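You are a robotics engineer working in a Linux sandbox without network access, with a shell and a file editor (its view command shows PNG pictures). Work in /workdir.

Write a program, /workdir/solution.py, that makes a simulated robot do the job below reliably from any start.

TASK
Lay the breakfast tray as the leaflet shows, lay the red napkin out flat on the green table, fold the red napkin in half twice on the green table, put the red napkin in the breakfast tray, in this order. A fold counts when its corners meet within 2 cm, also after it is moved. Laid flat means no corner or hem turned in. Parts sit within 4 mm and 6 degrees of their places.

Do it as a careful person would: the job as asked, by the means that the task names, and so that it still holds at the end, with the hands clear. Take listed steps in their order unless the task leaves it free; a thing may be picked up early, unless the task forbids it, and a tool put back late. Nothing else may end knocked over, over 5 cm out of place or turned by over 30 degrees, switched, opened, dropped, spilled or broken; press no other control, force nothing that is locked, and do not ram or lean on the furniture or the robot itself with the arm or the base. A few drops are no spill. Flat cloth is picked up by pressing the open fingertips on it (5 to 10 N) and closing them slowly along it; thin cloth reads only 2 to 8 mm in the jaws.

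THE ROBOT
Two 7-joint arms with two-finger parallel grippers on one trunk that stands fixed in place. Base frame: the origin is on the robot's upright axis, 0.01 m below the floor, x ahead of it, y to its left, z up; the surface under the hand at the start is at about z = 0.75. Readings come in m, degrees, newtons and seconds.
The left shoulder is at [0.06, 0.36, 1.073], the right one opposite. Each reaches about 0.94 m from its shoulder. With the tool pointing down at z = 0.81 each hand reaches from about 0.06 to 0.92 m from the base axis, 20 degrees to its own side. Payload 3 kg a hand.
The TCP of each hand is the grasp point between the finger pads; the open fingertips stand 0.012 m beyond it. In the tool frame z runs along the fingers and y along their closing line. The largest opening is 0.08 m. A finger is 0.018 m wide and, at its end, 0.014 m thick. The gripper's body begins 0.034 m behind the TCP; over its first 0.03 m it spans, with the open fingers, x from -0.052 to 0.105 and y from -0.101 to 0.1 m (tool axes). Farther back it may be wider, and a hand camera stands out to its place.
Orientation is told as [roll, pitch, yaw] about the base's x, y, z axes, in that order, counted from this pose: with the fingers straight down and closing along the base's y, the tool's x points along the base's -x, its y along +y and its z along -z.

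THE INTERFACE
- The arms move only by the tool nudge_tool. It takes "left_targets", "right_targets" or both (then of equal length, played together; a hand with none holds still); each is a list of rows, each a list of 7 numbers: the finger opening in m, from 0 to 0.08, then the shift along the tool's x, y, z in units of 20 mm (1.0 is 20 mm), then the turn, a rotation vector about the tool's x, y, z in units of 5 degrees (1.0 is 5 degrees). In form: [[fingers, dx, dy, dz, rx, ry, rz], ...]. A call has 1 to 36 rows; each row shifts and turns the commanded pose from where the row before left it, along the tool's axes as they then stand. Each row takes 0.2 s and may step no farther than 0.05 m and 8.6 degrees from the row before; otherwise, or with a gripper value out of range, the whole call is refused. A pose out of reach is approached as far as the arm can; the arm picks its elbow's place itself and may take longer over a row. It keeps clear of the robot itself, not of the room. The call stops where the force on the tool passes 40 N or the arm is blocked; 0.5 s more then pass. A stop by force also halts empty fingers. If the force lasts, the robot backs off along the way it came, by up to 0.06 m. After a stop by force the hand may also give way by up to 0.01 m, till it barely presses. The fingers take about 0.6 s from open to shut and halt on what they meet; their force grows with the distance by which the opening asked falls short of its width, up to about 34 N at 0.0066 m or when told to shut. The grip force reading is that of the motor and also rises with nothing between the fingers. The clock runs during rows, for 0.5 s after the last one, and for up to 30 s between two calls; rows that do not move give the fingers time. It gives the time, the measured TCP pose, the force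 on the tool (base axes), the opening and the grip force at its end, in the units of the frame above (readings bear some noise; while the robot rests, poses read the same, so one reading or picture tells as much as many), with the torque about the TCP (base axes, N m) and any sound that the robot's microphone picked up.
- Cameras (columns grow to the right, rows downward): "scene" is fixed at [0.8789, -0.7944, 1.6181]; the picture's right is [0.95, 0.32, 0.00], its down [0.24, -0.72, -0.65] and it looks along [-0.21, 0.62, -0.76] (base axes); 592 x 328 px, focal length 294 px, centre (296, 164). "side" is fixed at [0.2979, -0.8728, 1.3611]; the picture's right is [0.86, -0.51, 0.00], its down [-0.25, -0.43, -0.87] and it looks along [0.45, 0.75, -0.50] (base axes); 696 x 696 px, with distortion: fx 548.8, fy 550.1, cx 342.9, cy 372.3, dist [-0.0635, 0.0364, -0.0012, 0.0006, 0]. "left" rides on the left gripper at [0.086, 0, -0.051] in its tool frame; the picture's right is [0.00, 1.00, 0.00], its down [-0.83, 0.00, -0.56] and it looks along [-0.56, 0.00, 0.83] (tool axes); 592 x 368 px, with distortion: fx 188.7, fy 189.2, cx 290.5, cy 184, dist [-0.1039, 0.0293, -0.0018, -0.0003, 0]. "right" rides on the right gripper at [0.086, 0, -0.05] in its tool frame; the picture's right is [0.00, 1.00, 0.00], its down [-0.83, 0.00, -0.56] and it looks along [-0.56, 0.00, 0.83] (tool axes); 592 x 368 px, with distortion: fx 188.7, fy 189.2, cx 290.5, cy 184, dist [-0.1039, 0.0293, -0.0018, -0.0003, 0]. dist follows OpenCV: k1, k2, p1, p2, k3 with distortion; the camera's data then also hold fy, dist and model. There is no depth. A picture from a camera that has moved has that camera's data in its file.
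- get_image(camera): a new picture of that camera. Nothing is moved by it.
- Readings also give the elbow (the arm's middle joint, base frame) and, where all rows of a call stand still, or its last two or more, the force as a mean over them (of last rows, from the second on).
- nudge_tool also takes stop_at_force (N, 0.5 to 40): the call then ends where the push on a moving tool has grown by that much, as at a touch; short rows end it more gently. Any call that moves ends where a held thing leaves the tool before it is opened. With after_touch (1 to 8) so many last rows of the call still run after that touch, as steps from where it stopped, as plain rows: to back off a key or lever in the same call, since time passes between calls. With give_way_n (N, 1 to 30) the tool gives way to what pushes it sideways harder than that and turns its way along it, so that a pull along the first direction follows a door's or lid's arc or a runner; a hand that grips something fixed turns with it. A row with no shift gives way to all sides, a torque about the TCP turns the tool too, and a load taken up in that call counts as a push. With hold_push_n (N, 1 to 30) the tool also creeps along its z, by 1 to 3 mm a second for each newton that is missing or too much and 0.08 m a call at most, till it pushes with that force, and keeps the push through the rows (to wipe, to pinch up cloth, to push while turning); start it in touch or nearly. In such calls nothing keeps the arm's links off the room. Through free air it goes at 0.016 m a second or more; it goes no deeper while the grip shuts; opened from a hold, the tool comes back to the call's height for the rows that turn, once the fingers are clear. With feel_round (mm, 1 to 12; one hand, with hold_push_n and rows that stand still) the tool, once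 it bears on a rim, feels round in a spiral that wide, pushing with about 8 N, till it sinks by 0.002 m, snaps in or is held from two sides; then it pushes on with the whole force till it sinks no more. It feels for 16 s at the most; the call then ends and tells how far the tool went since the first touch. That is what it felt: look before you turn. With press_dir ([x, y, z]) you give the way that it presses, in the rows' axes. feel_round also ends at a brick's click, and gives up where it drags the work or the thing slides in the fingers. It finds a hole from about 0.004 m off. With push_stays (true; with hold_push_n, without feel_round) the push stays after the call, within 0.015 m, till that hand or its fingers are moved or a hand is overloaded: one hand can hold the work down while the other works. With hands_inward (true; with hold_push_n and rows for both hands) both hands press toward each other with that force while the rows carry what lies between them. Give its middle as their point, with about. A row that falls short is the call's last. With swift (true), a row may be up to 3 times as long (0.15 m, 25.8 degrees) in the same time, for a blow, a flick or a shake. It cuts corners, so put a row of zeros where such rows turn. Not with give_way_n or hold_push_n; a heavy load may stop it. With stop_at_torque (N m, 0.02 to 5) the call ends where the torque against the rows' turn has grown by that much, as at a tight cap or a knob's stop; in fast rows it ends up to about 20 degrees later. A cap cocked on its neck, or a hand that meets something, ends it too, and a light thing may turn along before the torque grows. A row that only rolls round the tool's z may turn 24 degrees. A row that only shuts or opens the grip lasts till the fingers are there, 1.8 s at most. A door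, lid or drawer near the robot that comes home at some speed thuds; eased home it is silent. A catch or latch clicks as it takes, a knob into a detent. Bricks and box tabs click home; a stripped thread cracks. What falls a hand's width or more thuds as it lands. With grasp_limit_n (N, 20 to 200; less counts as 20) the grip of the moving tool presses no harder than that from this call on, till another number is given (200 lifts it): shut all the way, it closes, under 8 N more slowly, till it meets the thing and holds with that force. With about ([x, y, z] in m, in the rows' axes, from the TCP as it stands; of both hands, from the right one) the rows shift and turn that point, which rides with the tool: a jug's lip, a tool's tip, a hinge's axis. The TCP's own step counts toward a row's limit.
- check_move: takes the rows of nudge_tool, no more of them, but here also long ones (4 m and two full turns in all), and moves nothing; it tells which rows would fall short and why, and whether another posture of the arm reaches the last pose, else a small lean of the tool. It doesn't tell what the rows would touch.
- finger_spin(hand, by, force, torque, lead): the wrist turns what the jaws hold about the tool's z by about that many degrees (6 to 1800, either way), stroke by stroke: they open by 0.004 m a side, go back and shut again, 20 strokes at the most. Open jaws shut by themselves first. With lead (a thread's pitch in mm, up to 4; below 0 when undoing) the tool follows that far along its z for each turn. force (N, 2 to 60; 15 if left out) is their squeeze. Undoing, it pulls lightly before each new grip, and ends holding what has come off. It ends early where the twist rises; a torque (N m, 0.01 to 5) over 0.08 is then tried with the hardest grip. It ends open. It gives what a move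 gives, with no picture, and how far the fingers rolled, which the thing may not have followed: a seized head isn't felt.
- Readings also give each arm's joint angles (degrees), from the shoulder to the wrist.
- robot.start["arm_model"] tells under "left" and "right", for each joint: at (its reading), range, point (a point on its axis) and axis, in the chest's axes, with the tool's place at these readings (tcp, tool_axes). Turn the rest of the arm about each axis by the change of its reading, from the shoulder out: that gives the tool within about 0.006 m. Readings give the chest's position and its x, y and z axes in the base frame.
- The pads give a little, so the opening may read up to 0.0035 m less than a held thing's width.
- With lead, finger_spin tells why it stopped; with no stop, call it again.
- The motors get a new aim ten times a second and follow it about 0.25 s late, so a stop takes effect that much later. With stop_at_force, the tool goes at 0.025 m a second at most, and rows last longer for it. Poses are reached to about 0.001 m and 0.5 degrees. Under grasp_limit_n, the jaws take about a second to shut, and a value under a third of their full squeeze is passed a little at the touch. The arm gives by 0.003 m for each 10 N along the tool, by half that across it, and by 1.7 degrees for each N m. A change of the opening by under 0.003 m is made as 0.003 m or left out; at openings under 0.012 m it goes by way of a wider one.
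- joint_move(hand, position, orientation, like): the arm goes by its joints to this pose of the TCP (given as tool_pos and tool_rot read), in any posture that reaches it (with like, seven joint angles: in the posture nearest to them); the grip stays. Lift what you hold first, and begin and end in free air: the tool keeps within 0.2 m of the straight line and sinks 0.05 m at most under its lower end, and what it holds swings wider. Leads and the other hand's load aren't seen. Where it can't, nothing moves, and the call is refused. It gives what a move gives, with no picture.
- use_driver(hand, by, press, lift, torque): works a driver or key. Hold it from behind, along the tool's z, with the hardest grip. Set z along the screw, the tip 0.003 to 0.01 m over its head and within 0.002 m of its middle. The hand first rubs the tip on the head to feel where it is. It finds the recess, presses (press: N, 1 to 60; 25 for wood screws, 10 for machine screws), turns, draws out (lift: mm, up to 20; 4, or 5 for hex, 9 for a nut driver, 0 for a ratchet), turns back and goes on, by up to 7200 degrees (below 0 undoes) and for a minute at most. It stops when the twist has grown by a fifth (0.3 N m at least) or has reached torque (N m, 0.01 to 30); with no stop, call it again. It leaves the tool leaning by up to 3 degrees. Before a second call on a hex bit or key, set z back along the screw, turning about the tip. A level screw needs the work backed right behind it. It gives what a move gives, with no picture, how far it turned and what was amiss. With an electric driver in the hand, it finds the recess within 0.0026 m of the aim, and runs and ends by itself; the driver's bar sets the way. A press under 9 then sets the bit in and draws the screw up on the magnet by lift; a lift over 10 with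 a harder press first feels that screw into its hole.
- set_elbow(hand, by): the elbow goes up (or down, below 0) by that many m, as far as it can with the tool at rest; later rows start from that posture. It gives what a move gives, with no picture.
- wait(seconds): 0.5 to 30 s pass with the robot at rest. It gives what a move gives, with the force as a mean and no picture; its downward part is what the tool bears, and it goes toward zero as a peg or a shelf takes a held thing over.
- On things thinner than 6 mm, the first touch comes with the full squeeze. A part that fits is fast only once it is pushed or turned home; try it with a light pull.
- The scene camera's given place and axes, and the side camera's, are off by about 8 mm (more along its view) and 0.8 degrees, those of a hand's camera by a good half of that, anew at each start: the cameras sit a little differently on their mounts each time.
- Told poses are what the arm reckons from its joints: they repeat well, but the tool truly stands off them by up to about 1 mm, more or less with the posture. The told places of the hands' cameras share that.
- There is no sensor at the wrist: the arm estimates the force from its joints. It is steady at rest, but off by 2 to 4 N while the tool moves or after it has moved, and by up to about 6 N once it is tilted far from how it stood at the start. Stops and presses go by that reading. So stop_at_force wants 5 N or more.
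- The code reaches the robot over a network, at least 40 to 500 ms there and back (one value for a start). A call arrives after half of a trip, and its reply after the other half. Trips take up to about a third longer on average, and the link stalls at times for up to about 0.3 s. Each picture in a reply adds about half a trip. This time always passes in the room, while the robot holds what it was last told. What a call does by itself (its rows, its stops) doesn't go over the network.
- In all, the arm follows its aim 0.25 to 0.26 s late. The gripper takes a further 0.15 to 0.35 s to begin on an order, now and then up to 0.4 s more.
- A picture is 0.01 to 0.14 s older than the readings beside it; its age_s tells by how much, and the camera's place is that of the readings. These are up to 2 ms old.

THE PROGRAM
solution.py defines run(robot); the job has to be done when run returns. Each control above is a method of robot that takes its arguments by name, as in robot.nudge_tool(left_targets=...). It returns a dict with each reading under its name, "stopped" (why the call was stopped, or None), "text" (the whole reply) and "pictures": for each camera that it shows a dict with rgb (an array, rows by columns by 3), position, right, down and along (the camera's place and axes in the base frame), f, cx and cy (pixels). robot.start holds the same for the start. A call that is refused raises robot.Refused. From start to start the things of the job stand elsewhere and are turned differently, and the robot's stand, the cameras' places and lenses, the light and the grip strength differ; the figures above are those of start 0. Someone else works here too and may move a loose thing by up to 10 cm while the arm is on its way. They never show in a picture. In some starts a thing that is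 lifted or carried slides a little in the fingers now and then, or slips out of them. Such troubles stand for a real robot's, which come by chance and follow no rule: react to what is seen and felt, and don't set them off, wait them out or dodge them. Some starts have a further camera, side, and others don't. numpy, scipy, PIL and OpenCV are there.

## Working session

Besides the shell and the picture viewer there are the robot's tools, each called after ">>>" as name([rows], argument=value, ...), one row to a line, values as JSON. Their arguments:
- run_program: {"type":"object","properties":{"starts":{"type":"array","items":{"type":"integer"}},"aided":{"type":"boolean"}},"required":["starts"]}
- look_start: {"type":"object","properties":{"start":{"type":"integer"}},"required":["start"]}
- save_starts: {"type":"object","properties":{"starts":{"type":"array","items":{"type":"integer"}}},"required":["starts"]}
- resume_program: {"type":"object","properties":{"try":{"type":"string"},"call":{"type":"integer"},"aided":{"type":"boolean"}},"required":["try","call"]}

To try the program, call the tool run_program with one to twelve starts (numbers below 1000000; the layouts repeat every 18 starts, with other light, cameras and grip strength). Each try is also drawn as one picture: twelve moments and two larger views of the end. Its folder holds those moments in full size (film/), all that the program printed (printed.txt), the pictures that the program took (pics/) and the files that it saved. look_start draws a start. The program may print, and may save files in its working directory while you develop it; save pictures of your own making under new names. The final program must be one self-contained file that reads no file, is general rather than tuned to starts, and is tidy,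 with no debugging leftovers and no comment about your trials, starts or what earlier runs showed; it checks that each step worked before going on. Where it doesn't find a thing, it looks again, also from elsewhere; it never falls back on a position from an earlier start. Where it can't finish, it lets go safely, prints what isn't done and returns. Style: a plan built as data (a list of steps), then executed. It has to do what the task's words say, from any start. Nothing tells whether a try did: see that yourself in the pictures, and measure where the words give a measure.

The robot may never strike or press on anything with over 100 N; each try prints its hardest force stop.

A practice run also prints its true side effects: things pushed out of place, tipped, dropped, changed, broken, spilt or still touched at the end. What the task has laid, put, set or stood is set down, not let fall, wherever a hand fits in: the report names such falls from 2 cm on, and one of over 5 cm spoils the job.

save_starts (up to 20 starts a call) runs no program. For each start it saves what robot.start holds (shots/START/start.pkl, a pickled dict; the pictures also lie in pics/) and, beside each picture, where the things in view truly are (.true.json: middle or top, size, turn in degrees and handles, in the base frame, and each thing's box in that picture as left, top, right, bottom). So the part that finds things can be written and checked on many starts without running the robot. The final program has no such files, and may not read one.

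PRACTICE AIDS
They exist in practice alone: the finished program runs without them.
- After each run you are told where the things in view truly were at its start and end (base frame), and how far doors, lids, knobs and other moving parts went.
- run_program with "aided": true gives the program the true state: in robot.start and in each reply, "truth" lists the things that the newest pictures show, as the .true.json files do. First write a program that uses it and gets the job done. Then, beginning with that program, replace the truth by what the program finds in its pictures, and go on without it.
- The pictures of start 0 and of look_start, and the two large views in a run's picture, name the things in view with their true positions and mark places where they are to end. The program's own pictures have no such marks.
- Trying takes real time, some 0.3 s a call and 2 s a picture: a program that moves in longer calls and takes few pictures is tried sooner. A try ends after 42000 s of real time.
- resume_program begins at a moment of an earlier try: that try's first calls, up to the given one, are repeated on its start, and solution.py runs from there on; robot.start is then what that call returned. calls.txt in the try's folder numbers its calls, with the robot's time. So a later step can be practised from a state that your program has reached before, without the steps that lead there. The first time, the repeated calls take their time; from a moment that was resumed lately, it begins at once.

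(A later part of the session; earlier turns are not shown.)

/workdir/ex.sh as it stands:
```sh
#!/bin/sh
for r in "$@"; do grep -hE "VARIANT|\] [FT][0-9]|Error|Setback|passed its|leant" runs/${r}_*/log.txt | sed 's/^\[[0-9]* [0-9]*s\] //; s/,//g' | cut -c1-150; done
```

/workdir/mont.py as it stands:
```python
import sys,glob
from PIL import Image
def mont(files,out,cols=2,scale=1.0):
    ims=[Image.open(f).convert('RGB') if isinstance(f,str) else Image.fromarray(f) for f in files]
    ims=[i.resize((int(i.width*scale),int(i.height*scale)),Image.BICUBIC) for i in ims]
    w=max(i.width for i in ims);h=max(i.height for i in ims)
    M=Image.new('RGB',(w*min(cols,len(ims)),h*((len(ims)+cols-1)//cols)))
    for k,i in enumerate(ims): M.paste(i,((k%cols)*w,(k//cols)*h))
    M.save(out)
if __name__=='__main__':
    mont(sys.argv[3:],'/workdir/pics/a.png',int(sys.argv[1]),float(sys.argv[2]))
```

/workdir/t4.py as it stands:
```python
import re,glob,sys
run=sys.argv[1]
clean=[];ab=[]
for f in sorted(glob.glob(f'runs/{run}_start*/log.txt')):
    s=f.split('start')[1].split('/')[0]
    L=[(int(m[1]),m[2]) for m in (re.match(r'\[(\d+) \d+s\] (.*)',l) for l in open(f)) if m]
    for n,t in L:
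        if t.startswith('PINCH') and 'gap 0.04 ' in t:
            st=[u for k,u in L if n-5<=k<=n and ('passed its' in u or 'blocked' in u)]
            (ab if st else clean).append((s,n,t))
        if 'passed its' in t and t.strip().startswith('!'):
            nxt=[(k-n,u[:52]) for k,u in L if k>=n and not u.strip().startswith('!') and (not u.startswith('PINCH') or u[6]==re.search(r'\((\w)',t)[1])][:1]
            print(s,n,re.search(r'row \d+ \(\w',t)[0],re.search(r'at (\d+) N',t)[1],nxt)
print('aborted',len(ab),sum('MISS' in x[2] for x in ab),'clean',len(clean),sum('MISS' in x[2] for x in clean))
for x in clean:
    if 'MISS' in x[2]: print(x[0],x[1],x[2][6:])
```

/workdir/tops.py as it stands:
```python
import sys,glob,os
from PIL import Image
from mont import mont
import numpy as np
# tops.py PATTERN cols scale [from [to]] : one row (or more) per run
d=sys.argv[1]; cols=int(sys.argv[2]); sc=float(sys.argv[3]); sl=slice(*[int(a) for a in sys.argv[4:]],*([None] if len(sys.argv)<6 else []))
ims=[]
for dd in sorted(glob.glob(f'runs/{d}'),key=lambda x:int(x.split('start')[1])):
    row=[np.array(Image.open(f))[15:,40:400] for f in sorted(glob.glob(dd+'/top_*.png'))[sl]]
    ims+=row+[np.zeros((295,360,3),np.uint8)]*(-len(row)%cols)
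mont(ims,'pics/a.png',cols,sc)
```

>>> run_program(starts=[1,2,3,4,5,6,9,10,12,13], aided=true)

```text
start 1: the program ran to its end; ended at 582 s after 199 calls; force stops 0; side effects: none; picture: runs/042_start1/film.png
truly, at the start (base frame, m): blue juice glass middle [0.432, -0.012, 0.784], turned -88.0 degrees; white egg cup middle [0.528, 0.131, 0.769], turned -163.0 degrees; small honey jar middle [0.364, 0.11, 0.766], turned -6.0 degrees; salt shaker middle [0.704, 0.238, 0.775], turned -78.0 degrees; white egg middle [0.684, 0.071, 0.762], turned 84.0 degrees; red napkin middle [0.61, -0.161, 0.763], its own corners [[0.535, -0.102, 0.744], [0.519, -0.187, 0.747], [0.594, -0.206, 0.767], [0.702, -0.129, 0.743]], 27% lying open; green table top [0.661, -0.168, 0.743], turned -78.0 degrees; breakfast tray top [0.546, -0.524, 0.749], turned -78.0 degrees; breakfast tray middle [0.579, -0.517, 0.752], turned -78.0 degrees; egg rest middle [0.333, 0.183, 0.75], turned -78.0 degrees
truly, at the end (base frame, m): blue juice glass middle [0.399, 0.049, 0.769], turned -138.0 degrees; white egg cup middle [0.528, 0.131, 0.769], turned -163.0 degrees; small honey jar middle [0.364, 0.102, 0.766], turned -1.0 degrees; salt shaker middle [0.704, 0.238, 0.775], turned -78.0 degrees; white egg middle [0.684, 0.071, 0.762], turned 84.0 degrees; red napkin middle [0.61, -0.161, 0.763], its own corners [[0.535, -0.102, 0.744], [0.519, -0.187, 0.747], [0.594, -0.206, 0.767], [0.702, -0.129, 0.743]], 27% lying open; green table top [0.661, -0.168, 0.743], turned -78.0 degrees; breakfast tray top [0.546, -0.524, 0.749], turned -78.0 degrees; breakfast tray middle [0.579, -0.517, 0.752], turned -78.0 degrees

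start 2: the program ran to its end; ended at 1951 s after 800 calls; force stops 0; side effects: none; picture: runs/042_start2/film.png
truly, at the start (base frame, m): blue juice glass middle [0.755, 0.413, 0.78], turned 133.0 degrees; white egg cup middle [0.455, 0.335, 0.765], turned -88.0 degrees; small honey jar middle [0.609, 0.254, 0.762], turned -82.0 degrees; salt shaker middle [0.509, 0.405, 0.771], turned 140.0 degrees; white egg middle [0.595, 0.382, 0.759], turned 120.0 degrees; red napkin middle [0.642, 0.093, 0.761], its own corners [[0.568, 0.149, 0.748], [0.549, 0.065, 0.745], [0.634, 0.053, 0.764], [0.702, 0.159, 0.739]], 26% lying open; green table top [0.727, 0.054, 0.739], turned -80.0 degrees; breakfast tray top [0.6, -0.297, 0.745], turned -80.0 degrees; egg rest middle [0.411, 0.416, 0.746], turned -80.0 degrees; breakfast tray leaflet middle [0.958, -0.16, 0.872], turned -77.0 degrees; breakfast tray middle [0.633, -0.291, 0.748], turned -80.0 degrees
truly, at the end (base frame, m): blue juice glass middle [0.731, -0.197, 0.786], turned 135.0 degrees; white egg cup middle [0.744, -0.255, 0.771], turned 171.0 degrees; small honey jar middle [0.756, -0.309, 0.768], turned -15.0 degrees; salt shaker middle [0.768, -0.361, 0.777], turned -157.0 degrees; white egg middle [0.744, -0.255, 0.809], turned 162.0 degrees; red napkin middle [0.561, 0.332, 0.752], its own corners [[0.513, 0.259, 0.739], [0.488, 0.305, 0.74], [0.452, 0.346, 0.739], [0.445, 0.335, 0.752]], 21% lying open; green table top [0.727, 0.054, 0.739], turned -80.0 degrees; breakfast tray top [0.597, -0.308, 0.745], turned -77.0 degrees; egg rest middle [0.411, 0.416, 0.746], turned -80.0 degrees; breakfast tray middle [0.63, -0.301, 0.748], turned -77.0 degrees

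start 3: the program ran to its end; ended at 726 s after 302 calls; force stops 0; side effects: none; picture: runs/042_start3/film.png
truly, at the start (base frame, m): blue juice glass middle [0.718, 0.259, 0.786], turned -34.0 degrees; white egg cup middle [0.408, 0.208, 0.771], turned -177.0 degrees; small honey jar middle [0.521, 0.165, 0.768], turned 128.0 degrees; salt shaker middle [0.303, 0.174, 0.777], turned 156.0 degrees; white egg middle [0.591, 0.225, 0.765], turned -167.0 degrees; red napkin middle [0.551, -0.111, 0.767], its own corners [[0.526, 0.005, 0.765], [0.463, -0.12, 0.748], [0.529, -0.16, 0.769], [0.643, -0.103, 0.745]], 26% lying open; green table top [0.6, -0.063, 0.745], turned -87.0 degrees; breakfast tray top [0.432, -0.397, 0.751], turned -87.0 degrees; breakfast tray leaflet middle [0.792, -0.306, 0.877], turned -89.0 degrees; breakfast tray middle [0.466, -0.395, 0.754], turned -87.0 degrees
truly, at the end (base frame, m): blue juice glass middle [0.583, -0.311, 0.792], turned -34.0 degrees; white egg cup middle [0.587, -0.369, 0.777], turned 63.0 degrees; small honey jar middle [0.59, -0.427, 0.774], turned 174.0 degrees; salt shaker middle [0.401, -0.487, 0.767], turned 47.0 degrees; white egg middle [0.591, 0.225, 0.765], turned -167.0 degrees; red napkin middle [0.551, -0.111, 0.767], its own corners [[0.526, 0.005, 0.765], [0.463, -0.12, 0.748], [0.529, -0.16, 0.769], [0.643, -0.103, 0.745]], 26% lying open; green table top [0.6, -0.063, 0.745], turned -87.0 degrees; breakfast tray top [0.433, -0.398, 0.751], turned -87.0 degrees; breakfast tray middle [0.467, -0.396, 0.754], turned -87.0 degrees; egg rest middle [0.331, 0.334, 0.752], turned -87.0 degrees

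start 4: the program ran to its end; ended at 1929 s after 896 calls; force stops 1, the hardest at 64 N; side effects: none; picture: runs/042_start4/film.png
truly, at the start (base frame, m): blue juice glass middle [0.539, 0.211, 0.773], turned -38.0 degrees; white egg cup middle [0.732, 0.215, 0.758], turned -127.0 degrees; small honey jar middle [0.532, 0.292, 0.755], turned -101.0 degrees; salt shaker middle [0.619, 0.324, 0.764], turned -69.0 degrees; white egg middle [0.762, 0.307, 0.752], turned -45.0 degrees; red napkin middle [0.632, -0.028, 0.754], its own corners [[0.583, 0.066, 0.733], [0.535, -0.026, 0.741], [0.603, -0.159, 0.733], [0.708, 0.007, 0.733]], 28% lying open; green table top [0.744, -0.025, 0.732], turned -96.0 degrees; breakfast tray top [0.527, -0.329, 0.738], turned -96.0 degrees; egg rest middle [0.538, 0.409, 0.739], turned -96.0 degrees; breakfast tray middle [0.561, -0.333, 0.741], turned -96.0 degrees; breakfast tray leaflet middle [0.937, -0.257, 0.865], turned -94.0 degrees
truly, at the end (base frame, m): blue juice glass middle [0.689, -0.266, 0.779], turned -37.0 degrees; white egg cup middle [0.684, -0.325, 0.764], turned 127.0 degrees; small honey jar middle [0.678, -0.382, 0.761], turned -56.0 degrees; salt shaker middle [0.671, -0.434, 0.77], turned -24.0 degrees; white egg middle [0.684, -0.325, 0.803], turned -156.0 degrees; red napkin middle [0.636, 0.028, 0.734], its own corners [[0.432, -0.143, 0.733], [0.805, -0.164, 0.74], [0.827, 0.178, 0.733], [0.488, 0.215, 0.746]], 95% lying open; green table top [0.744, -0.025, 0.732], turned -96.0 degrees; breakfast tray top [0.527, -0.329, 0.738], turned -96.0 degrees; breakfast tray middle [0.561, -0.333, 0.741], turned -96.0 degrees; egg rest middle [0.538, 0.409, 0.739], turned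 -96.0 degrees

start 5: the program ran to its end; ended at 1908 s after 851 calls; force stops 2, the hardest at 63 N; side effects: none; picture: runs/042_start5/film.png
truly, at the start (base frame, m): blue juice glass middle [0.608, 0.106, 0.788], turned 62.0 degrees; white egg cup middle [0.808, 0.169, 0.773], turned 113.0 degrees; small honey jar middle [0.694, 0.242, 0.77], turned -146.0 degrees; salt shaker middle [0.564, 0.214, 0.779], turned -49.0 degrees; white egg middle [0.412, 0.123, 0.767], turned 116.0 degrees; red napkin middle [0.566, -0.08, 0.768], its own corners [[0.534, 0.011, 0.751], [0.477, -0.071, 0.75], [0.527, -0.112, 0.773], [0.64, -0.084, 0.748]], 25% lying open; green table top [0.666, -0.147, 0.747], turned -101.0 degrees; breakfast tray top [0.422, -0.43, 0.753], turned -101.0 degrees; breakfast tray middle [0.456, -0.437, 0.756], turned -101.0 degrees; breakfast tray leaflet middle [0.816, -0.408, 0.88], turned -103.0 degrees; egg rest middle [0.5, 0.304, 0.754], turned -101.0 degrees
truly, at the end (base frame, m): blue juice glass middle [0.59, -0.382, 0.794], turned 62.0 degrees; white egg cup middle [0.578, -0.439, 0.779], turned -8.0 degrees; small honey jar middle [0.568, -0.494, 0.776], turned -115.0 degrees; salt shaker middle [0.557, -0.547, 0.785], turned -18.0 degrees; white egg middle [0.578, -0.439, 0.818], turned 139.0 degrees; red napkin middle [0.626, 0.04, 0.75], its own corners [[0.73, -0.191, 0.75], [0.817, 0.127, 0.748], [0.568, 0.184, 0.748], [0.385, -0.052, 0.751]], 84% lying open; green table top [0.666, -0.147, 0.747], turned -101.0 degrees; breakfast tray top [0.422, -0.43, 0.753], turned -101.0 degrees; egg rest middle [0.5, 0.305, 0.754], turned -104.0 degrees

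start 6: the program ran to its end; ended at 462 s after 145 calls; force stops 0; side effects: none; picture: runs/042_start6/film.png
truly, at the start (base frame, m): blue juice glass middle [0.812, -0.028, 0.777], turned 33.0 degrees; white egg cup middle [0.561, 0.148, 0.762], turned -75.0 degrees; small honey jar middle [0.54, 0.062, 0.759], turned -172.0 degrees; salt shaker middle [0.746, 0.219, 0.768], turned 164.0 degrees; white egg middle [0.477, 0.208, 0.756], turned 14.0 degrees; red napkin middle [0.666, -0.08, 0.76], its own corners [[0.629, 0.014, 0.737], [0.575, -0.072, 0.739], [0.631, -0.118, 0.788], [0.732, -0.069, 0.737]], 25% lying open; green table top [0.704, -0.141, 0.736], turned -100.0 degrees; breakfast tray top [0.468, -0.431, 0.742], turned -100.0 degrees; egg rest middle [0.526, 0.305, 0.743], turned -100.0 degrees; breakfast tray middle [0.502, -0.437, 0.745], turned -100.0 degrees
truly, at the end (base frame, m): blue juice glass middle [0.894, -0.022, 0.763], turned 90.0 degrees; white egg cup middle [0.561, 0.148, 0.762], turned -75.0 degrees; small honey jar middle [0.54, 0.062, 0.759], turned -172.0 degrees; salt shaker middle [0.746, 0.219, 0.768], turned 164.0 degrees; white egg middle [0.477, 0.208, 0.756], turned 14.0 degrees; red napkin middle [0.666, -0.08, 0.76], its own corners [[0.629, 0.014, 0.737], [0.575, -0.072, 0.739], [0.631, -0.118, 0.788], [0.732, -0.069, 0.737]], 25% lying open; green table top [0.704, -0.141, 0.736], turned -100.0 degrees; breakfast tray top [0.468, -0.431, 0.742], turned -100.0 degrees; breakfast tray middle [0.502, -0.437, 0.745], turned -100.0 degrees; egg rest middle [0.526, 0.305, 0.743], turned -100.0 degrees

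start 9: the program ran to its end; ended at 1909 s after 896 calls; force stops 2, the hardest at 59 N; side effects: none; picture: runs/042_start9/film.png
truly, at the start (base frame, m): blue juice glass middle [0.584, 0.149, 0.774], turned -14.0 degrees; white egg cup middle [0.763, 0.372, 0.759], turned -86.0 degrees; small honey jar middle [0.684, 0.113, 0.756], turned 65.0 degrees; salt shaker middle [0.529, 0.282, 0.765], turned 170.0 degrees; white egg middle [0.365, 0.164, 0.753], turned 11.0 degrees; red napkin middle [0.54, -0.046, 0.753], its own corners [[0.482, 0.032, 0.733], [0.451, -0.057, 0.736], [0.503, -0.097, 0.742], [0.655, -0.046, 0.733]], 28% lying open; green table top [0.649, -0.058, 0.733], turned -86.0 degrees; breakfast tray top [0.489, -0.396, 0.739], turned -86.0 degrees; breakfast tray middle [0.523, -0.394, 0.742], turned -86.0 degrees; breakfast tray leaflet middle [0.883, -0.261, 0.866], turned -88.0 degrees; egg rest middle [0.369, 0.332, 0.74], turned -86.0 degrees
truly, at the end (base frame, m): blue juice glass middle [0.636, -0.305, 0.78], turned -14.0 degrees; white egg cup middle [0.642, -0.364, 0.765], turned 171.0 degrees; small honey jar middle [0.647, -0.421, 0.762], turned 110.0 degrees; salt shaker middle [0.65, -0.472, 0.771], turned -146.0 degrees; white egg middle [0.642, -0.364, 0.803], turned -139.0 degrees; red napkin middle [0.525, 0.006, 0.735], its own corners [[0.664, 0.197, 0.733], [0.701, -0.139, 0.733], [0.348, -0.186, 0.736], [0.333, 0.184, 0.735]], 93% lying open; green table top [0.649, -0.058, 0.733], turned -86.0 degrees; breakfast tray top [0.489, -0.396, 0.739], turned -86.0 degrees; egg rest middle [0.369, 0.332, 0.74], turned -86.0 degrees; breakfast tray middle [0.523, -0.394, 0.742], turned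 -86.0 degrees; breakfast tray leaflet middle [0.883, -0.261, 0.866], turned -88.0 degrees

start 10: the program ran to its end; ended at 1557 s after 739 calls; force stops 1, the hardest at 62 N; side effects: rs ring was pushed out of place; picture: runs/042_start10/film.png
truly, at the start (base frame, m): blue juice glass middle [0.653, 0.185, 0.779], turned -46.0 degrees; white egg cup middle [0.465, 0.211, 0.764], turned 55.0 degrees; small honey jar middle [0.385, 0.039, 0.761], turned -172.0 degrees; salt shaker middle [0.368, 0.197, 0.77], turned -148.0 degrees; white egg middle [0.635, 0.03, 0.758], turned 80.0 degrees; red napkin middle [0.472, -0.13, 0.76], its own corners [[0.403, -0.066, 0.739], [0.387, -0.183, 0.742], [0.461, -0.231, 0.75], [0.555, -0.049, 0.739]], 27% lying open; green table top [0.563, -0.142, 0.738], turned -91.0 degrees; breakfast tray top [0.371, -0.462, 0.744], turned -91.0 degrees; breakfast tray leaflet middle [0.754, -0.312, 0.871], turned -90.0 degrees; egg rest middle [0.323, 0.274, 0.745], turned -91.0 degrees; breakfast tray middle [0.405, -0.463, 0.747], turned -91.0 degrees
truly, at the end (base frame, m): blue juice glass middle [0.527, -0.386, 0.785], turned -46.0 degrees; white egg cup middle [0.526, -0.447, 0.77], turned -50.0 degrees; small honey jar middle [0.524, -0.501, 0.767], turned -128.0 degrees; salt shaker middle [0.523, -0.554, 0.776], turned -103.0 degrees; white egg middle [0.526, -0.446, 0.809], turned -151.0 degrees; red napkin middle [0.344, -0.014, 0.743], its own corners [[0.323, 0.211, 0.739], [0.513, -0.05, 0.739], [0.266, -0.213, 0.739], [0.452, -0.04, 0.739]], 41% lying open; green table top [0.563, -0.142, 0.738], turned -91.0 degrees; breakfast tray top [0.371, -0.462, 0.744], turned -91.0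 degrees; egg rest middle [0.28, 0.335, 0.745], turned -91.0 degrees; breakfast tray middle [0.405, -0.463, 0.747], turned -91.0 degrees

start 12: the program ran to its end; ended at 519 s after 312 calls; force stops 0; side effects: none; picture: runs/042_start12/film.png
truly, at the start (base frame, m): blue juice glass middle [0.415, 0.173, 0.777], turned 135.0 degrees; white egg cup middle [0.519, 0.329, 0.762], turned 177.0 degrees; small honey jar middle [0.582, 0.159, 0.759], turned 178.0 degrees; salt shaker middle [0.357, 0.264, 0.768], turned 96.0 degrees; white egg middle [0.713, 0.264, 0.756], turned -61.0 degrees; red napkin middle [0.472, 0.002, 0.757], its own corners [[0.479, 0.105, 0.747], [0.388, 0.028, 0.74], [0.431, -0.035, 0.774], [0.567, 0.044, 0.742]], 24% lying open; green table top [0.615, -0.044, 0.736], turned -86.0 degrees; breakfast tray top [0.452, -0.38, 0.742], turned -86.0 degrees; breakfast tray middle [0.486, -0.378, 0.745], turned -86.0 degrees; breakfast tray leaflet middle [0.82, -0.263, 0.869], turned -85.0 degrees; egg rest middle [0.338, 0.349, 0.743], turned -86.0 degrees
truly, at the end (base frame, m): blue juice glass middle [0.601, -0.29, 0.783], turned 135.0 degrees; white egg cup middle [0.606, -0.348, 0.768], turned 72.0 degrees; small honey jar middle [0.609, -0.407, 0.765], turned -138.0 degrees; salt shaker middle [0.613, -0.459, 0.774], turned 156.0 degrees; white egg middle [0.606, -0.348, 0.806], turned -146.0 degrees; red napkin middle [0.328, 0.12, 0.751], its own corners [[0.337, 0.218, 0.738], [0.346, 0.239, 0.737], [0.365, -0.031, 0.74], [0.404, 0.045, 0.741]], 25% lying open; green table top [0.615, -0.044, 0.736], turned -86.0 degrees; breakfast tray top [0.452, -0.38, 0.742], turned -86.0 degrees; egg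 rest middle [0.338, 0.349, 0.743], turned -86.0 degrees

start 13: the program ran to its end; ended at 1919 s after 864 calls; force stops 0; side effects: none; picture: runs/042_start13/film.png
truly, at the start (base frame, m): blue juice glass middle [0.501, 0.172, 0.784], turned -94.0 degrees; white egg cup middle [0.742, 0.306, 0.769], turned 131.0 degrees; small honey jar middle [0.677, 0.501, 0.766], turned 96.0 degrees; salt shaker middle [0.489, 0.397, 0.775], turned 104.0 degrees; white egg middle [0.442, 0.244, 0.763], turned 108.0 degrees; red napkin middle [0.569, 0.08, 0.766], its own corners [[0.497, 0.145, 0.744], [0.503, 0.043, 0.747], [0.58, -0.041, 0.744], [0.648, 0.176, 0.744]], 29% lying open; green table top [0.722, 0.068, 0.743], turned -85.0 degrees; breakfast tray top [0.564, -0.271, 0.749], turned -85.0 degrees; egg rest middle [0.439, 0.456, 0.75], turned -85.0 degrees; breakfast tray middle [0.598, -0.268, 0.752], turned -85.0 degrees
truly, at the end (base frame, m): blue juice glass middle [0.715, -0.237, 0.79], turned -96.0 degrees; white egg cup middle [0.748, -0.287, 0.775], turned 55.0 degrees; small honey jar middle [0.777, -0.334, 0.772], turned 138.0 degrees; salt shaker middle [0.806, -0.38, 0.781], turned 177.0 degrees; white egg middle [0.748, -0.287, 0.814], turned -117.0 degrees; red napkin middle [0.611, 0.081, 0.748], its own corners [[0.747, 0.04, 0.752], [0.73, 0.276, 0.746], [0.383, 0.187, 0.753], [0.528, -0.059, 0.744]], 75% lying open; green table top [0.722, 0.068, 0.743], turned -85.0 degrees; breakfast tray top [0.628, -0.388, 0.749], turned -57.0 degrees; egg rest middle [0.439, 0.456, 0.75], turned -85.0 degrees
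```

```bash
cd /workdir; cat src/70_parts.py; cat lg.sh
```

```text
# ---------------------------------------------------------------- laying the tray

# A hold is a way to have a part in the fingers; its slant is the hand's lean against the part's axis.
Hold = namedtuple("Hold", "cost pose")
Transfer = namedtuple("Transfer", "cost hand take give goal")
SLANTS = range(-140, 160, 5)
EGG_IN_CUP = 0.038
HOVER = 0.075
SLACK, SNUG = 0.02, 0.009
LIKELY = 0.2


def is_upright(where):
    return where[2, 2] > 0.7


def grip_point(part, where):
    return placed(where, [0, 0, part.grip])


def places_to_search(bench, on_tray_too):
    """Patches of ground round whatever looks neither like the table, the napkin nor the tray."""
    chart = bench.chart
    things = chart.closest["foreign"] & (chart.distance_to(bench.tall | bench.on_tray) > 0.008)
    if on_tray_too:
        things |= bench.on_tray & ~chart.closest["wood"] & ~chart.closest["red"]
    free = np.all([norm((chart.points - bench.parts[part][:3, 3])[..., :2]) > 0.034 for part in bench.laid], axis=0)
    ground = chart.points + UP * bench.ground[..., None]
    places = [ground[free & (chart.distance_to(patch) < 0.018)] for patch in patches(chart.opened(things, 0.007))]
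    return [spots for spots in places if len(spots)][:12]


def locate(bench, part):
    """Find the part: from further standpoints, lying down and on the tray if need be."""
    loose = [p for p in PARTS if p not in bench.laid]
    for standpoints, least in zip(STANDPOINTS, (0.29, 0.25, LIKELY)):
        bench.survey(standpoints)
        for anywhere in (False, True):
            found = find_parts(bench.views, places_to_search(bench, anywhere), loose, least, anywhere)
            bench.parts = {**{p: bench.parts[p] for p in bench.laid}, **found}
            if part in found and (anywhere or len(found) == len(loose)):
                return
    raise Setback(f"the {part.name} is nowhere to be seen")


def hold_cost(bench, hand, part, where, p, slack):
    """How awkward it is to have the part in the fingers in this pose; None if it can't be done."""
    ease = min(bench.arms.ease(hand, p), bench.arms.ease(hand, raised(p, HOVER)))
    if ease < 0:
        return None
    tool, chart = tool_frame(p), bench.chart
    body = placed(tool, HAND_BODY) - 0.004 * UP
    tips = placed(tool, np.vstack([finger_points(2 * part.radius + s) for s in (0, slack)]))
    whole = np.vstack([body, tips])
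    if bench.clearance(whole) < 0.0005 or placed(inverse(tool) @ where, part.skin)[:, 2].min() < -PALM:
        return None
    return (sum(bench.clearance(whole, berth) < 0.0005 for berth in (1, 2))
            + 2 * (bench.clearance(placed(tool, LINE_OF_SIGHT)) < 0)
            + 100 * max(0.006 - bench.clearance(body), 0) + 30 * max(0.03 - ease, 0)
            + 6 * chart.read(chart.cloth, tips).mean() ** 0.5
            + 2 * (chart.read(chart.cloth, body) * (body[:, 2] < bench.top + HEAP)).mean() ** 0.5
            + abs(p[4]) / 25 + abs(p[5] - MIDDLE_YAW[hand] / 2) / 300)


def holds(bench, hand, part, where, slants, slack):
    """For each of the slants, the best pose in which the hand fits round the part in this frame."""
    if is_upright(where):
        sides = [(yaw, 0.0) for yaw in bearing(bench.tray[:, 0]) + np.arange(0, 360, 15)]
    else:
        sides = [(bearing(where[:, 2]), part.lying[0]), (bearing(where[:, 2]) + 180, -part.lying[0])]
    best = {}
    for (yaw, tilt), slant in product(sides, slants):
        if -50 <= slant + tilt <= 65:
            p = bench.arms.unwound(hand, pose(grip_point(part, where), yaw, slant + tilt))
            cost = hold_cost(bench, hand, part, where, p, slack)
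            if cost is not None and (slant not in best or cost < best[slant].cost):
                best[slant] = Hold(cost, p)
    return best


def cheapest(hand, takes, gives, goal):
    return min((Transfer(takes[s].cost + gives[s].cost, hand, takes[s].pose, gives[s].pose, goal)
                for s in takes if s in gives), key=lambda transfer: transfer.cost, default=None)


def free_spots(bench, part):
    """Bare places on the table that both hands reach, the roomiest first."""
    chart = bench.chart
    taken = np.pad(((bench.heights[0] > 0) | chart.cloth)[1:-1, 1:-1], 1, constant_values=True)
    room, points = chart.distance_to(taken)[::6, ::6], chart.points[::6, ::6]
    roomy = room > part.radius + 0.015
    merits = [min(r, 0.09, *(2 * bench.arms.ease(hand, pose(p + UP * 0.04)) for hand in HANDS))
              - 0.02 * norm(p - bench.tray[:3, 3]) for r, p in zip(room[roomy], points[roomy])]
    spots = []
    for p in points[roomy][np.argsort(merits)[::-1]]:
        if all(norm(p - q) > 0.05 for q in spots):
            spots.append(p)
    return spots[:10]


def relays(bench, part, takes, stops, finals):
    """Transfers to those of the stops from which the part can be brought on into one of the final holds."""
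    for stop in stops:
        onward = [cheapest(hand, holds(bench, hand, part, stop, finals[hand], SLACK), finals[hand], None)
                  for hand in HANDS]
        for hand in HANDS if any(onward) else ():
            slants = sorted(takes[hand], key=lambda s: takes[hand][s].cost)
            if is_upright(stop) == is_upright(bench.parts[part]):
                slants = slants[:4]
            first = cheapest(hand, takes[hand], holds(bench, hand, part, stop, slants, SLACK), stop)
            if first:
                yield first._replace(cost=first.cost + min(t.cost for t in onward if t) + 1)


def plan_transfer(bench, part, goal):
    """The next move of the part: to the goal, or else to a spot from which it can be taken on."""
    bench.note_heights(without=part)
    takes = {hand: holds(bench, hand, part, bench.parts[part], SLANTS, SLACK) for hand in HANDS}
    finals = {hand: holds(bench, hand, part, goal, SLANTS if part is EGG else [0], SNUG) for hand in HANDS}
    options = list(filter(None, (cheapest(hand, takes[hand], finals[hand], goal) for hand in HANDS)))
    if not any(option.cost < (9 if part is EGG else 4) for option in options):
        spots = free_spots(bench, part)
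        standing = [on_surface(part, spot) for spot in spots]
        lying = [on_surface(part, spot, direction) for spot in spots for direction in range(0, 360, 30)]
        options += relays(bench, part, takes, lying if part is EGG else standing, finals)
        if standing and not options:
            stood_up = {hand: holds(bench, hand, part, standing[0], SLANTS, SLACK) for hand in HANDS}
            options += relays(bench, part, takes, lying, stood_up)
    if not options:
        raise Setback(f"no hand can take the {part.name} where it is")
    return min(options, key=lambda transfer: transfer.cost)


def close_in(bench, hand, part, take):
    """Hover over the part till it is seen to stay where it is expected; gives the pose to take it in."""
    arms = bench.arms
    planned = bench.parts[part]
    arms.gap[hand] = 2 * part.radius + SLACK
    bench.send(hand, raised(take, HOVER))
    for looks in range(4):
        view, before = arms.look(hand), bench.parts[part]
        _, where = best_shift([view], part.outline, before, square_of_shifts(0.015, 0.001))
        where = refined([view], part.outline, where, [0.004, 0.004, 0, 0, 0, 0 if is_upright(where) else 20], (3, 2, 2))
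        if likeness([view], part, where) < LIKELY or norm(where[:3, 3] - planned[:3, 3]) > 0.014:
            raise Setback(f"the {part.name} is no longer where it was")
        bench.parts[part] = where
        if looks and norm(where[:3, 3] - before[:3, 3]) < 0.002:
            turn = 0 if is_upright(where) else wrapped(bearing(where[:, 2]) - bearing(planned[:, 2]))
            return pose(grip_point(part, where), take[5] + turn, take[4])
    raise Setback(f"the {part.name} does not keep still")


def pick_up(bench, hand, part, take):
    """Grip the part; gives its frame in the tool's."""
    arms = bench.arms
    take = close_in(bench, hand, part, take)
    where = bench.parts[part]
    arms.go(hand, at_height(take, placed(where, part.skin)[:, 2].max() + FINGERTIP + 0.006))
    if arms.touch(hand, take, 9, 0.025):
        raise Setback(f"the hand met something on its way down to the {part.name}")
    arms.jaws({hand: 0.0}, grasp_limit_n=GENTLE)
    if abs(arms.opening(hand) - part.width_at(part.grip) + 0.001) > 0.005:
        raise Setback(f"the fingers did not close on the {part.name}")
    view = arms.look(hand)
    across = view.tool[:3, 1]
    where = shifted(where, np.r_[across * ((view.tool[:3, 3] - grip_point(part, where)) @ across), 0, 0, 0])
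    _, where = best_shift([view], part.outline, where, square_of_shifts(0.005, 0.0005))
    where = refined([view], part.outline, where, [0.002, 0.002, 0, 0, 0, 0 if is_upright(where) else 2])
    return inverse(view.tool) @ where


def check_hold(bench, hand, part, held, view):
    """The part's frame in the tool's, measured anew if it has slid in the fingers."""
    if bench.arms.opening(hand) < 0.015:
        raise Setback(f"the {part.name} slipped out of the fingers")
    tool = view.tool
    slides = square_of_shifts(0.012, 0.001)[:, [0, 2, 1]] @ tool[:3, :3].T
    _, where = best_shift([view], part.outline, tool @ held, slides)
    where = refined([view], part.outline, where, [0.003] * 3 + [0 if part is EGG else 4] * 3, (6, 4, 2))
    gain = support([view], part.outline, where)[0] - support([view], part.outline, tool @ held)[0]
    return inverse(tool) @ where if gain > 0.15 else held


def pose_to_put(near, held, goal):
    """The tool pose closest to near that has the held part on the goal's axis, at its place."""
    axis = (tool_frame(near) @ held)[:3, 2]
    turn = unit(np.cross(axis, goal[:3, 2])) * angle_between(axis, goal[:3, 2])
    rotation = shifted(tool_frame(near), np.r_[0, 0, 0, turn])[:3, :3]
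    return tool_pose(frame(rotation, goal[:3, 3] - rotation @ held[:3, 3]))


def carry(bench, transfer, part, above):
    """Lift the gripped part and bring it to that far above its goal."""
    arms, hand, height = bench.arms, transfer.hand, 0.1 + part.height / 2 + part.grip
    bench.parts.pop(part, None)
    arms.go(hand, at_height(arms.aim[hand], bench.top + height), speed=0.08)
    bench.travel({hand: raised(transfer.give, above)}, height, 0.2)


def let_go(bench, hand, part):
    arms = bench.arms
    arms.jaws({hand: 2 * part.radius + SNUG}, rows=3)
    arms.go(hand, raised(arms.aim[hand], HOVER), speed=0.08)


def set_aside(bench, transfer, part, held):
    """Set the held part down on the table."""
    arms, hand = bench.arms, transfer.hand
    carry(bench, transfer, part, 0.03)
    give = pose_to_put(transfer.give, check_hold(bench, hand, part, held, arms.look(hand)), transfer.goal)
    arms.go(hand, raised(give, 0.006), speed=0.08)
    arms.touch(hand, raised(give, -0.006), 5, 0.008)
    let_go(bench, hand, part)
    bench.parts[part] = transfer.goal


def seat(bench, part, place):
    """The frame that the part is to have: in the well of that number, or in that other part."""
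    if isinstance(place, Part):
        return level_frame(bench.parts[place][:3, 3] + UP * EGG_IN_CUP)
    return on_surface(part, placed(bench.tray, [*WELLS[place][:2], TRAY_FLOOR]))


def seat_depth(part):
    return (CUP.height + EGG.height) / 2 - EGG_IN_CUP if part is EGG else TRAY_TOP - TRAY_FLOOR


def check_tray(bench, view, part, where):
    """Make sure that the tray has not been moved, by what shows of it past this part and the laid ones."""
    for screen, its_frame in [(part, where)] + [(p, bench.parts[p]) for p in bench.laid]:
        view.ignore(placed(its_frame, screen.skin))
    on_edges, shown = view.support(tray_outline, bench.tray, square_of_shifts(0.002, 0.001))
    if shown.min() > 0.15 and on_edges.max() < 0.33 * shown.min():
        raise Setback("the tray is no longer where it was")


def insert(bench, transfer, part, held, place):
    """Lower the held part into its place, feeling round a little if it lands on the rim."""
    arms, hand = bench.arms, transfer.hand
    depth = seat_depth(part)
    carry(bench, transfer, part, depth + 0.025)
    nudges = [np.zeros(3)] + [r * heading(a) for r in (0.0017, 0.0035) for a in range(0, 360, 60)]
    for tries, nudge in enumerate(nudges):
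        if tries % 3 == 0:
            view = arms.look(hand)
            held = check_hold(bench, hand, part, held, view)
            check_tray(bench, view, part, view.tool @ held)
        give = pose_to_put(transfer.give, held, seat(bench, part, place)) + np.r_[nudge, 0, 0, 0]
        arms.go(hand, at_height(give, arms.aim[hand][2]), raised(give, depth + 0.004), speed=0.05)
        arms.touch(hand, raised(give, -0.006), 6, 0.01)
        if arms.measured(hand)[2] < give[2] + 0.006:
            return let_go(bench, hand, part)
        arms.go(hand, raised(give, depth + 0.012), speed=0.05)
    raise Setback(f"the {part.name} does not go into its place")


def seen_in_seat(bench, part, place, hand):
    """The frame in which the part shows in its place. An egg may sit askew, so it is viewed from the side."""
    arms = bench.arms
    views, top = [arms.look(hand)], part.sunk(seat_depth(part))
    goal = seat(bench, part, place)
    for yaw in (0, 80) if part is EGG else ():
        yaw += bearing(bench.tray[:, 0])
        arms.go(hand, pose(goal[:3, 3] + 0.07 * UP - 0.015 * heading(yaw), yaw, -20))
        views.append(arms.look(hand))
    _, where = best_shift(views, top.outline, goal, square_of_shifts(0.008, 0.001))
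    spread = [0.003, 0.003, 0.003, 10, 10, 0] if part is EGG else [0.003, 0.003, 0, 0, 0, 0]
    where = refined(views, top.outline, where, spread, (5, 3, 2))
    if likeness(views, top, where) < LIKELY or norm(where[:2, 3] - goal[:2, 3]) > (0.008 if part is EGG else 0.004):
        raise Setback(f"the {part.name} does not sit in its place")
    return where


def lay_part(bench, part, place):
    """Put the part in its place on the tray, by way of a spot on the table if need be."""
    locate(bench, part)
    for _ in range(5):
        origin, goal = bench.parts[part], seat(bench, part, place)
        transfer = plan_transfer(bench, part, goal)
        held = pick_up(bench, transfer.hand, part, transfer.take)
        try:
            if transfer.goal is not goal:
                set_aside(bench, transfer, part, held)
                continue
            insert(bench, transfer, part, held, place)
        except Setback:
            if bench.arms.is_gripping(transfer.hand):
                set_aside(bench, transfer._replace(give=transfer.take, goal=origin), part, held)
            raise
        bench.parts[part] = seen_in_seat(bench, part, place, transfer.hand)
        if angle_between(bench.parts[part][:3, 2], UP) < 4:
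            return bench.laid.add(part)
    raise Setback(f"the {part.name} does not sit straight")


#!/bin/sh
# lg.sh run start from to : compact log
sed -n "${3:-1},${4:-999}p" runs/$1_start$2/log.txt | sed "s/np.float64//g; s/[',]//g; s/  */ /g; s/tilt /t/g; s/; the commanded pose is now the measured one//" | grep -v "touch (False" | cut -c1-${W:-170}
```

```bash
cd /workdir && W=210 ./lg.sh 042 1 | head -24; echo; W=210 ./lg.sh 042 6 | head -16; echo;  W=210 ./lg.sh 042 3 | sed -n '/salt/,$p' | grep -v "^.*locate" | tail -32 | head -22
```

```text
[23 22s] locate (juice glass [egg juice egg c salt honey] [431.3 -13. 783.1] t0.0@0 [432. -12. 784.] t0.0@-0)
[23 22s] plan_transfer (right 0.0 [0.431 -0.013 0.808 0.0 0.0 26.857] [0.68 -0.414 0.814 0.0 0.0 26.857] direct)
[31 46s] pick_up ([-0.3 0.2 24.1] t179.8@-130 [-0.7 -0.2 23.2] t179.8@-117 0.0547)
[32 48s] ! nudge_tool [stopped in row 7 (right hand): the held thing left the tool]
[33 50s] SETBACK in lay_part stopped in row 7 (right hand): the held thing left the tool
[33 50s] PRINT stand the juice glass in the tray: stopped in row 7 (right hand): the held thing left the tool
[46 66s] locate (juice glass [egg egg c juice salt ] [389.4 55.7 768.6] t88.0@122 [390. 56. 769.] t88.0@127)
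[46 66s] plan_transfer (right 5.1 [0.376 0.077 0.769 0.0 38.0 121.551] [0.462 -0.26 0.808 0.0 -50.0 71.83] relay)
[52 109s] touch (True [0.4 1.3 6.1] [-1.8 -2.0 -3.2])
[52 109s] SETBACK in pick_up the hand met something on its way down to the juice glass
[52 109s] PRINT stand the juice glass in the tray: the hand met something on its way down to the juice glass
[64 125s] locate (juice glass [egg egg c juice salt ] [389.2 55.8 768.6] t88.0@121 [390. 56. 769.] t88.0@127)
[64 125s] plan_transfer (right 5.1 [0.376 0.077 0.769 0.0 38.0 121.155] [0.462 -0.26 0.808 0.0 -50.0 71.859] relay)
[70 167s] touch (True [1.7 1.1 5.7] [-0.8 -0.4 -4.0])
[70 167s] SETBACK in pick_up the hand met something on its way down to the juice glass
[70 167s] PRINT stand the juice glass in the tray: the hand met something on its way down to the juice glass
[82 183s] locate (juice glass [egg egg c salt juice] [393.2 56.6 768.6] t88.0@121 [395. 57. 769.] t88.0@131)
[82 183s] plan_transfer (right 5.0 [0.38 0.078 0.769 0.0 38.0 120.64] [0.462 -0.26 0.808 0.0 -50.0 71.822] relay)
[88 224s] touch (True [-0.2 0.9 5.3] [-1.2 -1.0 -2.3])
[88 224s] SETBACK in pick_up the hand met something on its way down to the juice glass
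[88 224s] PRINT stand the juice glass in the tray: the hand met something on its way down to the juice glass
[100 241s] locate (juice glass [egg egg c juice salt ] [393.7 55. 768.6] t88.0@121 [395. 56. 769.] t88.0@132)
[100 241s] plan_transfer (right 5.0 [0.381 0.077 0.769 0.0 38.0 120.571] [0.462 -0.26 0.808 0.0 -50.0 71.802] relay)
[106 283s] touch (True [-0.3 0.5 5.3] [-1.0 -3.0 -2.1])

[23 23s] locate (juice glass [egg egg c honey juice salt ] [813.3 -28.4 778. ] t0.0@0 [812. -28. 777.] t0.0@-0)
[23 23s] plan_transfer (right 2.8 [0.813 -0.028 0.803 0.0 -15.0 20.347] [0.513 -0.214 0.803 0.0 -15.0 35.347] relay)
[31 48s] pick_up ([ 5.9 -0. 24. ] t164.9@-180 [ 6.9 0.4 24. ] t164.9@180 0.0534)
[32 51s] ! nudge_tool [stopped in row 7 (right hand): the held thing left the tool]
[33 53s] SETBACK in lay_part stopped in row 7 (right hand): the held thing left the tool
[33 53s] PRINT stand the juice glass in the tray: stopped in row 7 (right hand): the held thing left the tool
[46 69s] locate (juice glass [egg honey egg c juice salt ] [896.7 -22.2 763.5] t88.0@2 [894. -22. 763.] t88.0@0)
[46 69s] SETBACK in plan_transfer no hand can take the juice glass where it is
[46 69s] PRINT stand the juice glass in the tray: no hand can take the juice glass where it is
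[58 114s] locate (juice glass [egg egg c honey juice salt ] [896.3 -22.2 763.5] t88.0@2 [894. -22. 763.] t88.0@0)
[58 114s] SETBACK in plan_transfer no hand can take the juice glass where it is
[58 114s] PRINT stand the juice glass in the tray: no hand can take the juice glass where it is
[70 158s] locate (juice glass [egg honey egg c juice salt ] [896.3 -22.4 763.5] t88.0@2 [894. -22. 763.] t88.0@0)
[70 158s] SETBACK in plan_transfer no hand can take the juice glass where it is
[70 158s] PRINT stand the juice glass in the tray: no hand can take the juice glass where it is
[82 203s] locate (juice glass [egg honey egg c juice salt ] [896.5 -22.2 763.5] t88.0@2 [894. -22. 763.] t88.0@0)

[146 269s] plan_transfer (right 0.2 [0.304 0.174 0.79 0.0 0.0 32.736] [0.59 -0.478 0.796 0.0 0.0 92.736] direct)
[153 285s] pick_up ([-0.2 0.1 13.2] t179.8@-111 [ 0.9 0.7 12.4] t179.0@160 0.0315)
[156 293s] check_hold (same [ 0.3 -0.7 12.2] t178.9@142 0.0315)
[158 298s] touch (True [0.5 0.6 5.9] [-2.1 0.7 2.5])
[161 301s] SETBACK in seen_in_seat the salt shaker does not sit in its place
[161 301s] PRINT stand the salt shaker in the tray: the salt shaker does not sit in its place
[183 353s] SETBACK in plan_transfer no hand can take the salt shaker where it is
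[183 353s] PRINT stand the salt shaker in the tray: no hand can take the salt shaker where it is
[205 423s] SETBACK in plan_transfer no hand can take the salt shaker where it is
[205 423s] PRINT stand the salt shaker in the tray: no hand can take the salt shaker where it is
[227 493s] SETBACK in plan_transfer no hand can take the salt shaker where it is
[227 493s] PRINT stand the salt shaker in the tray: no hand can take the salt shaker where it is
[239 525s] SETBACK in plan_transfer no hand can take the salt shaker where it is
[239 525s] PRINT stand the salt shaker in the tray: no hand can take the salt shaker where it is
[251 560s] SETBACK in plan_transfer no hand can take the salt shaker where it is
[251 560s] PRINT stand the salt shaker in the tray: no hand can take the salt shaker where it is
[263 595s] SETBACK in plan_transfer no hand can take the salt shaker where it is
[263 595s] PRINT stand the salt shaker in the tray: no hand can take the salt shaker where it is
[275 632s] SETBACK in plan_transfer no hand can take the salt shaker where it is
[275 632s] PRINT stand the salt shaker in the tray: no hand can take the salt shaker where it is
[287 666s] SETBACK in plan_transfer no hand can take the salt shaker where it is
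[287 666s] PRINT stand the salt shaker in the tray: no hand can take the salt shaker where it is
```

```bash
cd /workdir && for s in 2 4 5 9 10 12 13; do echo "== $s"; grep -E "PRINT|FOLD |FOLDED|CYCLE|Trace|Error" runs/042_start$s/log.txt | sed 's/PRINT lay the napkin out flat:/XX/; s/PRINT//' | cut -c1-110 | awk '{k=$0; sub(/^\[[0-9]+ [0-9]+s\] */,"",k); if(k==p){n++} else {if(n>0)print "   x" n+1; n=0; print}; p=k} END{if(n>0)print "   x" n+1}' | head -28; done
```

```text
== 2
[346 777s] FOLD 1 0.05 9
[375 842s] FOLDED [370, 369, 12, 8, 375, 373]
[375 842s] FOLD 2 0.08 9
[379 846s] FOLDED [370, 369, 12, 8, 375, 373]
[379 846s]  fold the napkin in half again: the napkin does not lie ready for this fold
[395 885s] XX the fingers did not catch the napkin
   x2
[637 1527s] FOLD 1 0.05 9
[666 1589s] FOLDED [376, 376, 38, 11, 353, 352]
[666 1589s] FOLD 2 0.06 9
[693 1649s] FOLDED [12, 17, 37, 28, 39, 35]
[727 1734s] CYCLE [8, 18, 39, 22, 35, 32]
[727 1734s]  put the napkin in the tray: again
[741 1779s] XX the fingers did not catch the napkin
   x2
== 4
[309 594s] XX the fingers did not catch the napkin
   x2
[398 792s] FOLD 1 0.05 9
[427 852s] FOLDED [376, 377, 17, 10, 366, 368]
[427 852s] FOLD 2 0.06 5
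[455 901s] FOLDED [20, 126, 108, 144, 126, 21]
[455 901s]  fold the napkin in half again: the fold is askew
[493 985s] XX the fingers did not catch the napkin
   x2
[691 1452s] XX the napkin does not lie flat
   x2
== 5
[219 403s] XX the fingers did not catch the napkin
   x8
[617 1354s] XX the napkin does not lie flat
[765 1708s] XX the fingers did not catch the napkin
   x2
== 9
[56 97s]  stand the egg cup in the tray: the fingers did not close on the egg cup
[256 440s] XX the arm fell short
[298 534s] XX the fingers did not catch the napkin
   x2
[513 1048s] XX the arm fell short
[568 1182s] FOLD 1 0.05 9
[597 1239s] FOLDED [362, 380, 9, 25, 354, 373]
[597 1239s] FOLD 2 0.06 9
[601 1241s] FOLDED [362, 380, 9, 25, 354, 373]
[601 1241s]  fold the napkin in half again: the napkin does not lie ready for this fold
[631 1308s] FOLD 1 0.05 9
[660 1365s] FOLDED [363, 370, 10, 16, 367, 374]
[660 1365s] FOLD 2 0.08 5
[664 1367s] FOLDED [363, 370, 10, 16, 367, 374]
[664 1367s]  fold the napkin in half again: the napkin does not lie ready for this fold
[708 1471s] XX the arm fell short
[772 1631s] XX the fingers did not catch the napkin
   x3
== 10
[226 374s] XX the arm fell short
   x7
[456 987s] XX stopped in row 36 (right hand): the force on the tool passed its limit at 62 N (the readings are
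[574 1266s] FOLD 1 0.05 9
[603 1313s] FOLDED [9, 373, 370, 369, 366, 10]
[603 1313s] FOLD 2 0.06 5
[606 1316s] FOLDED [9, 373, 370, 369, 366, 10]
[606 1316s]  fold the napkin in half again: the napkin does not lie ready for this fold
[625 1356s] XX the arm fell short
   x21
[739 1557s]  not done: lay the napkin out flat
[739 1557s]  not done: fold the napkin in half
[739 1557s]  not done: fold the napkin in half again
[739 1557s]  not done: put the napkin in the tray
== 12
[200 356s] XX the arm fell short
   x30
[312 519s]  not done: lay the napkin out flat
[312 519s]  not done: fold the napkin in half
[312 519s]  not done: fold the napkin in half again
[312 519s]  not done: put the napkin in the tray
== 13
[95 170s]  stand the honey jar in the tray: the fingers did not close on the honey jar
[411 845s] XX the napkin does not lie flat
[461 961s] FOLD 1 0.05 9
[490 1014s] FOLDED [12, 366, 363, 373, 370, 7]
[490 1014s] FOLD 2 0.08 5
[517 1080s] FOLDED [11, 9, 20, 17, 31, 19]
[549 1159s]  put the napkin in the tray: the napkin does not lie within the tray
[580 1242s] XX the fingers did not catch the napkin
   x3
[718 1568s] XX the arm fell short
```

```bash
cd /workdir && for s in 2 4 5 9 10 12 13; do ls runs/042_start$s/top_*.png | wc -l; done; python3 tops.py '042_start[245]' 10 0.5; python3 t4.py 042 | head -40
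```

```text
42
42
36
44
32
3
40
10 456 row 36 (r 62 [(0, 'SETBACK in lay stopped in row 36 (right hand): the f')]
4 503 row 11 (l 64 [(4, 'PINCH l gap 0.042 MISS [-340, 201] yaw 94 lean 24 sw')]
5 315 row 9 (r 56 [(4, 'PINCH r gap 0.042 MISS [-316, -103] yaw 20 lean 0 sw')]
5 330 row 12 (r 63 [(1, 'PINCH r gap 0.042 2.0 [-306, -113] yaw -75 lean 12 s')]
9 432 row 9 (l 40 [(1, 'let_go_of_hem [[-237, 109, 4], [52, 181, 2], [-233, ')]
9 851 row 3 (l 59 [(4, 'PINCH l gap 0.042 MISS [-271, 241] yaw 0 lean 0 sw 1')]
aborted 0 0 clean 0 0
```

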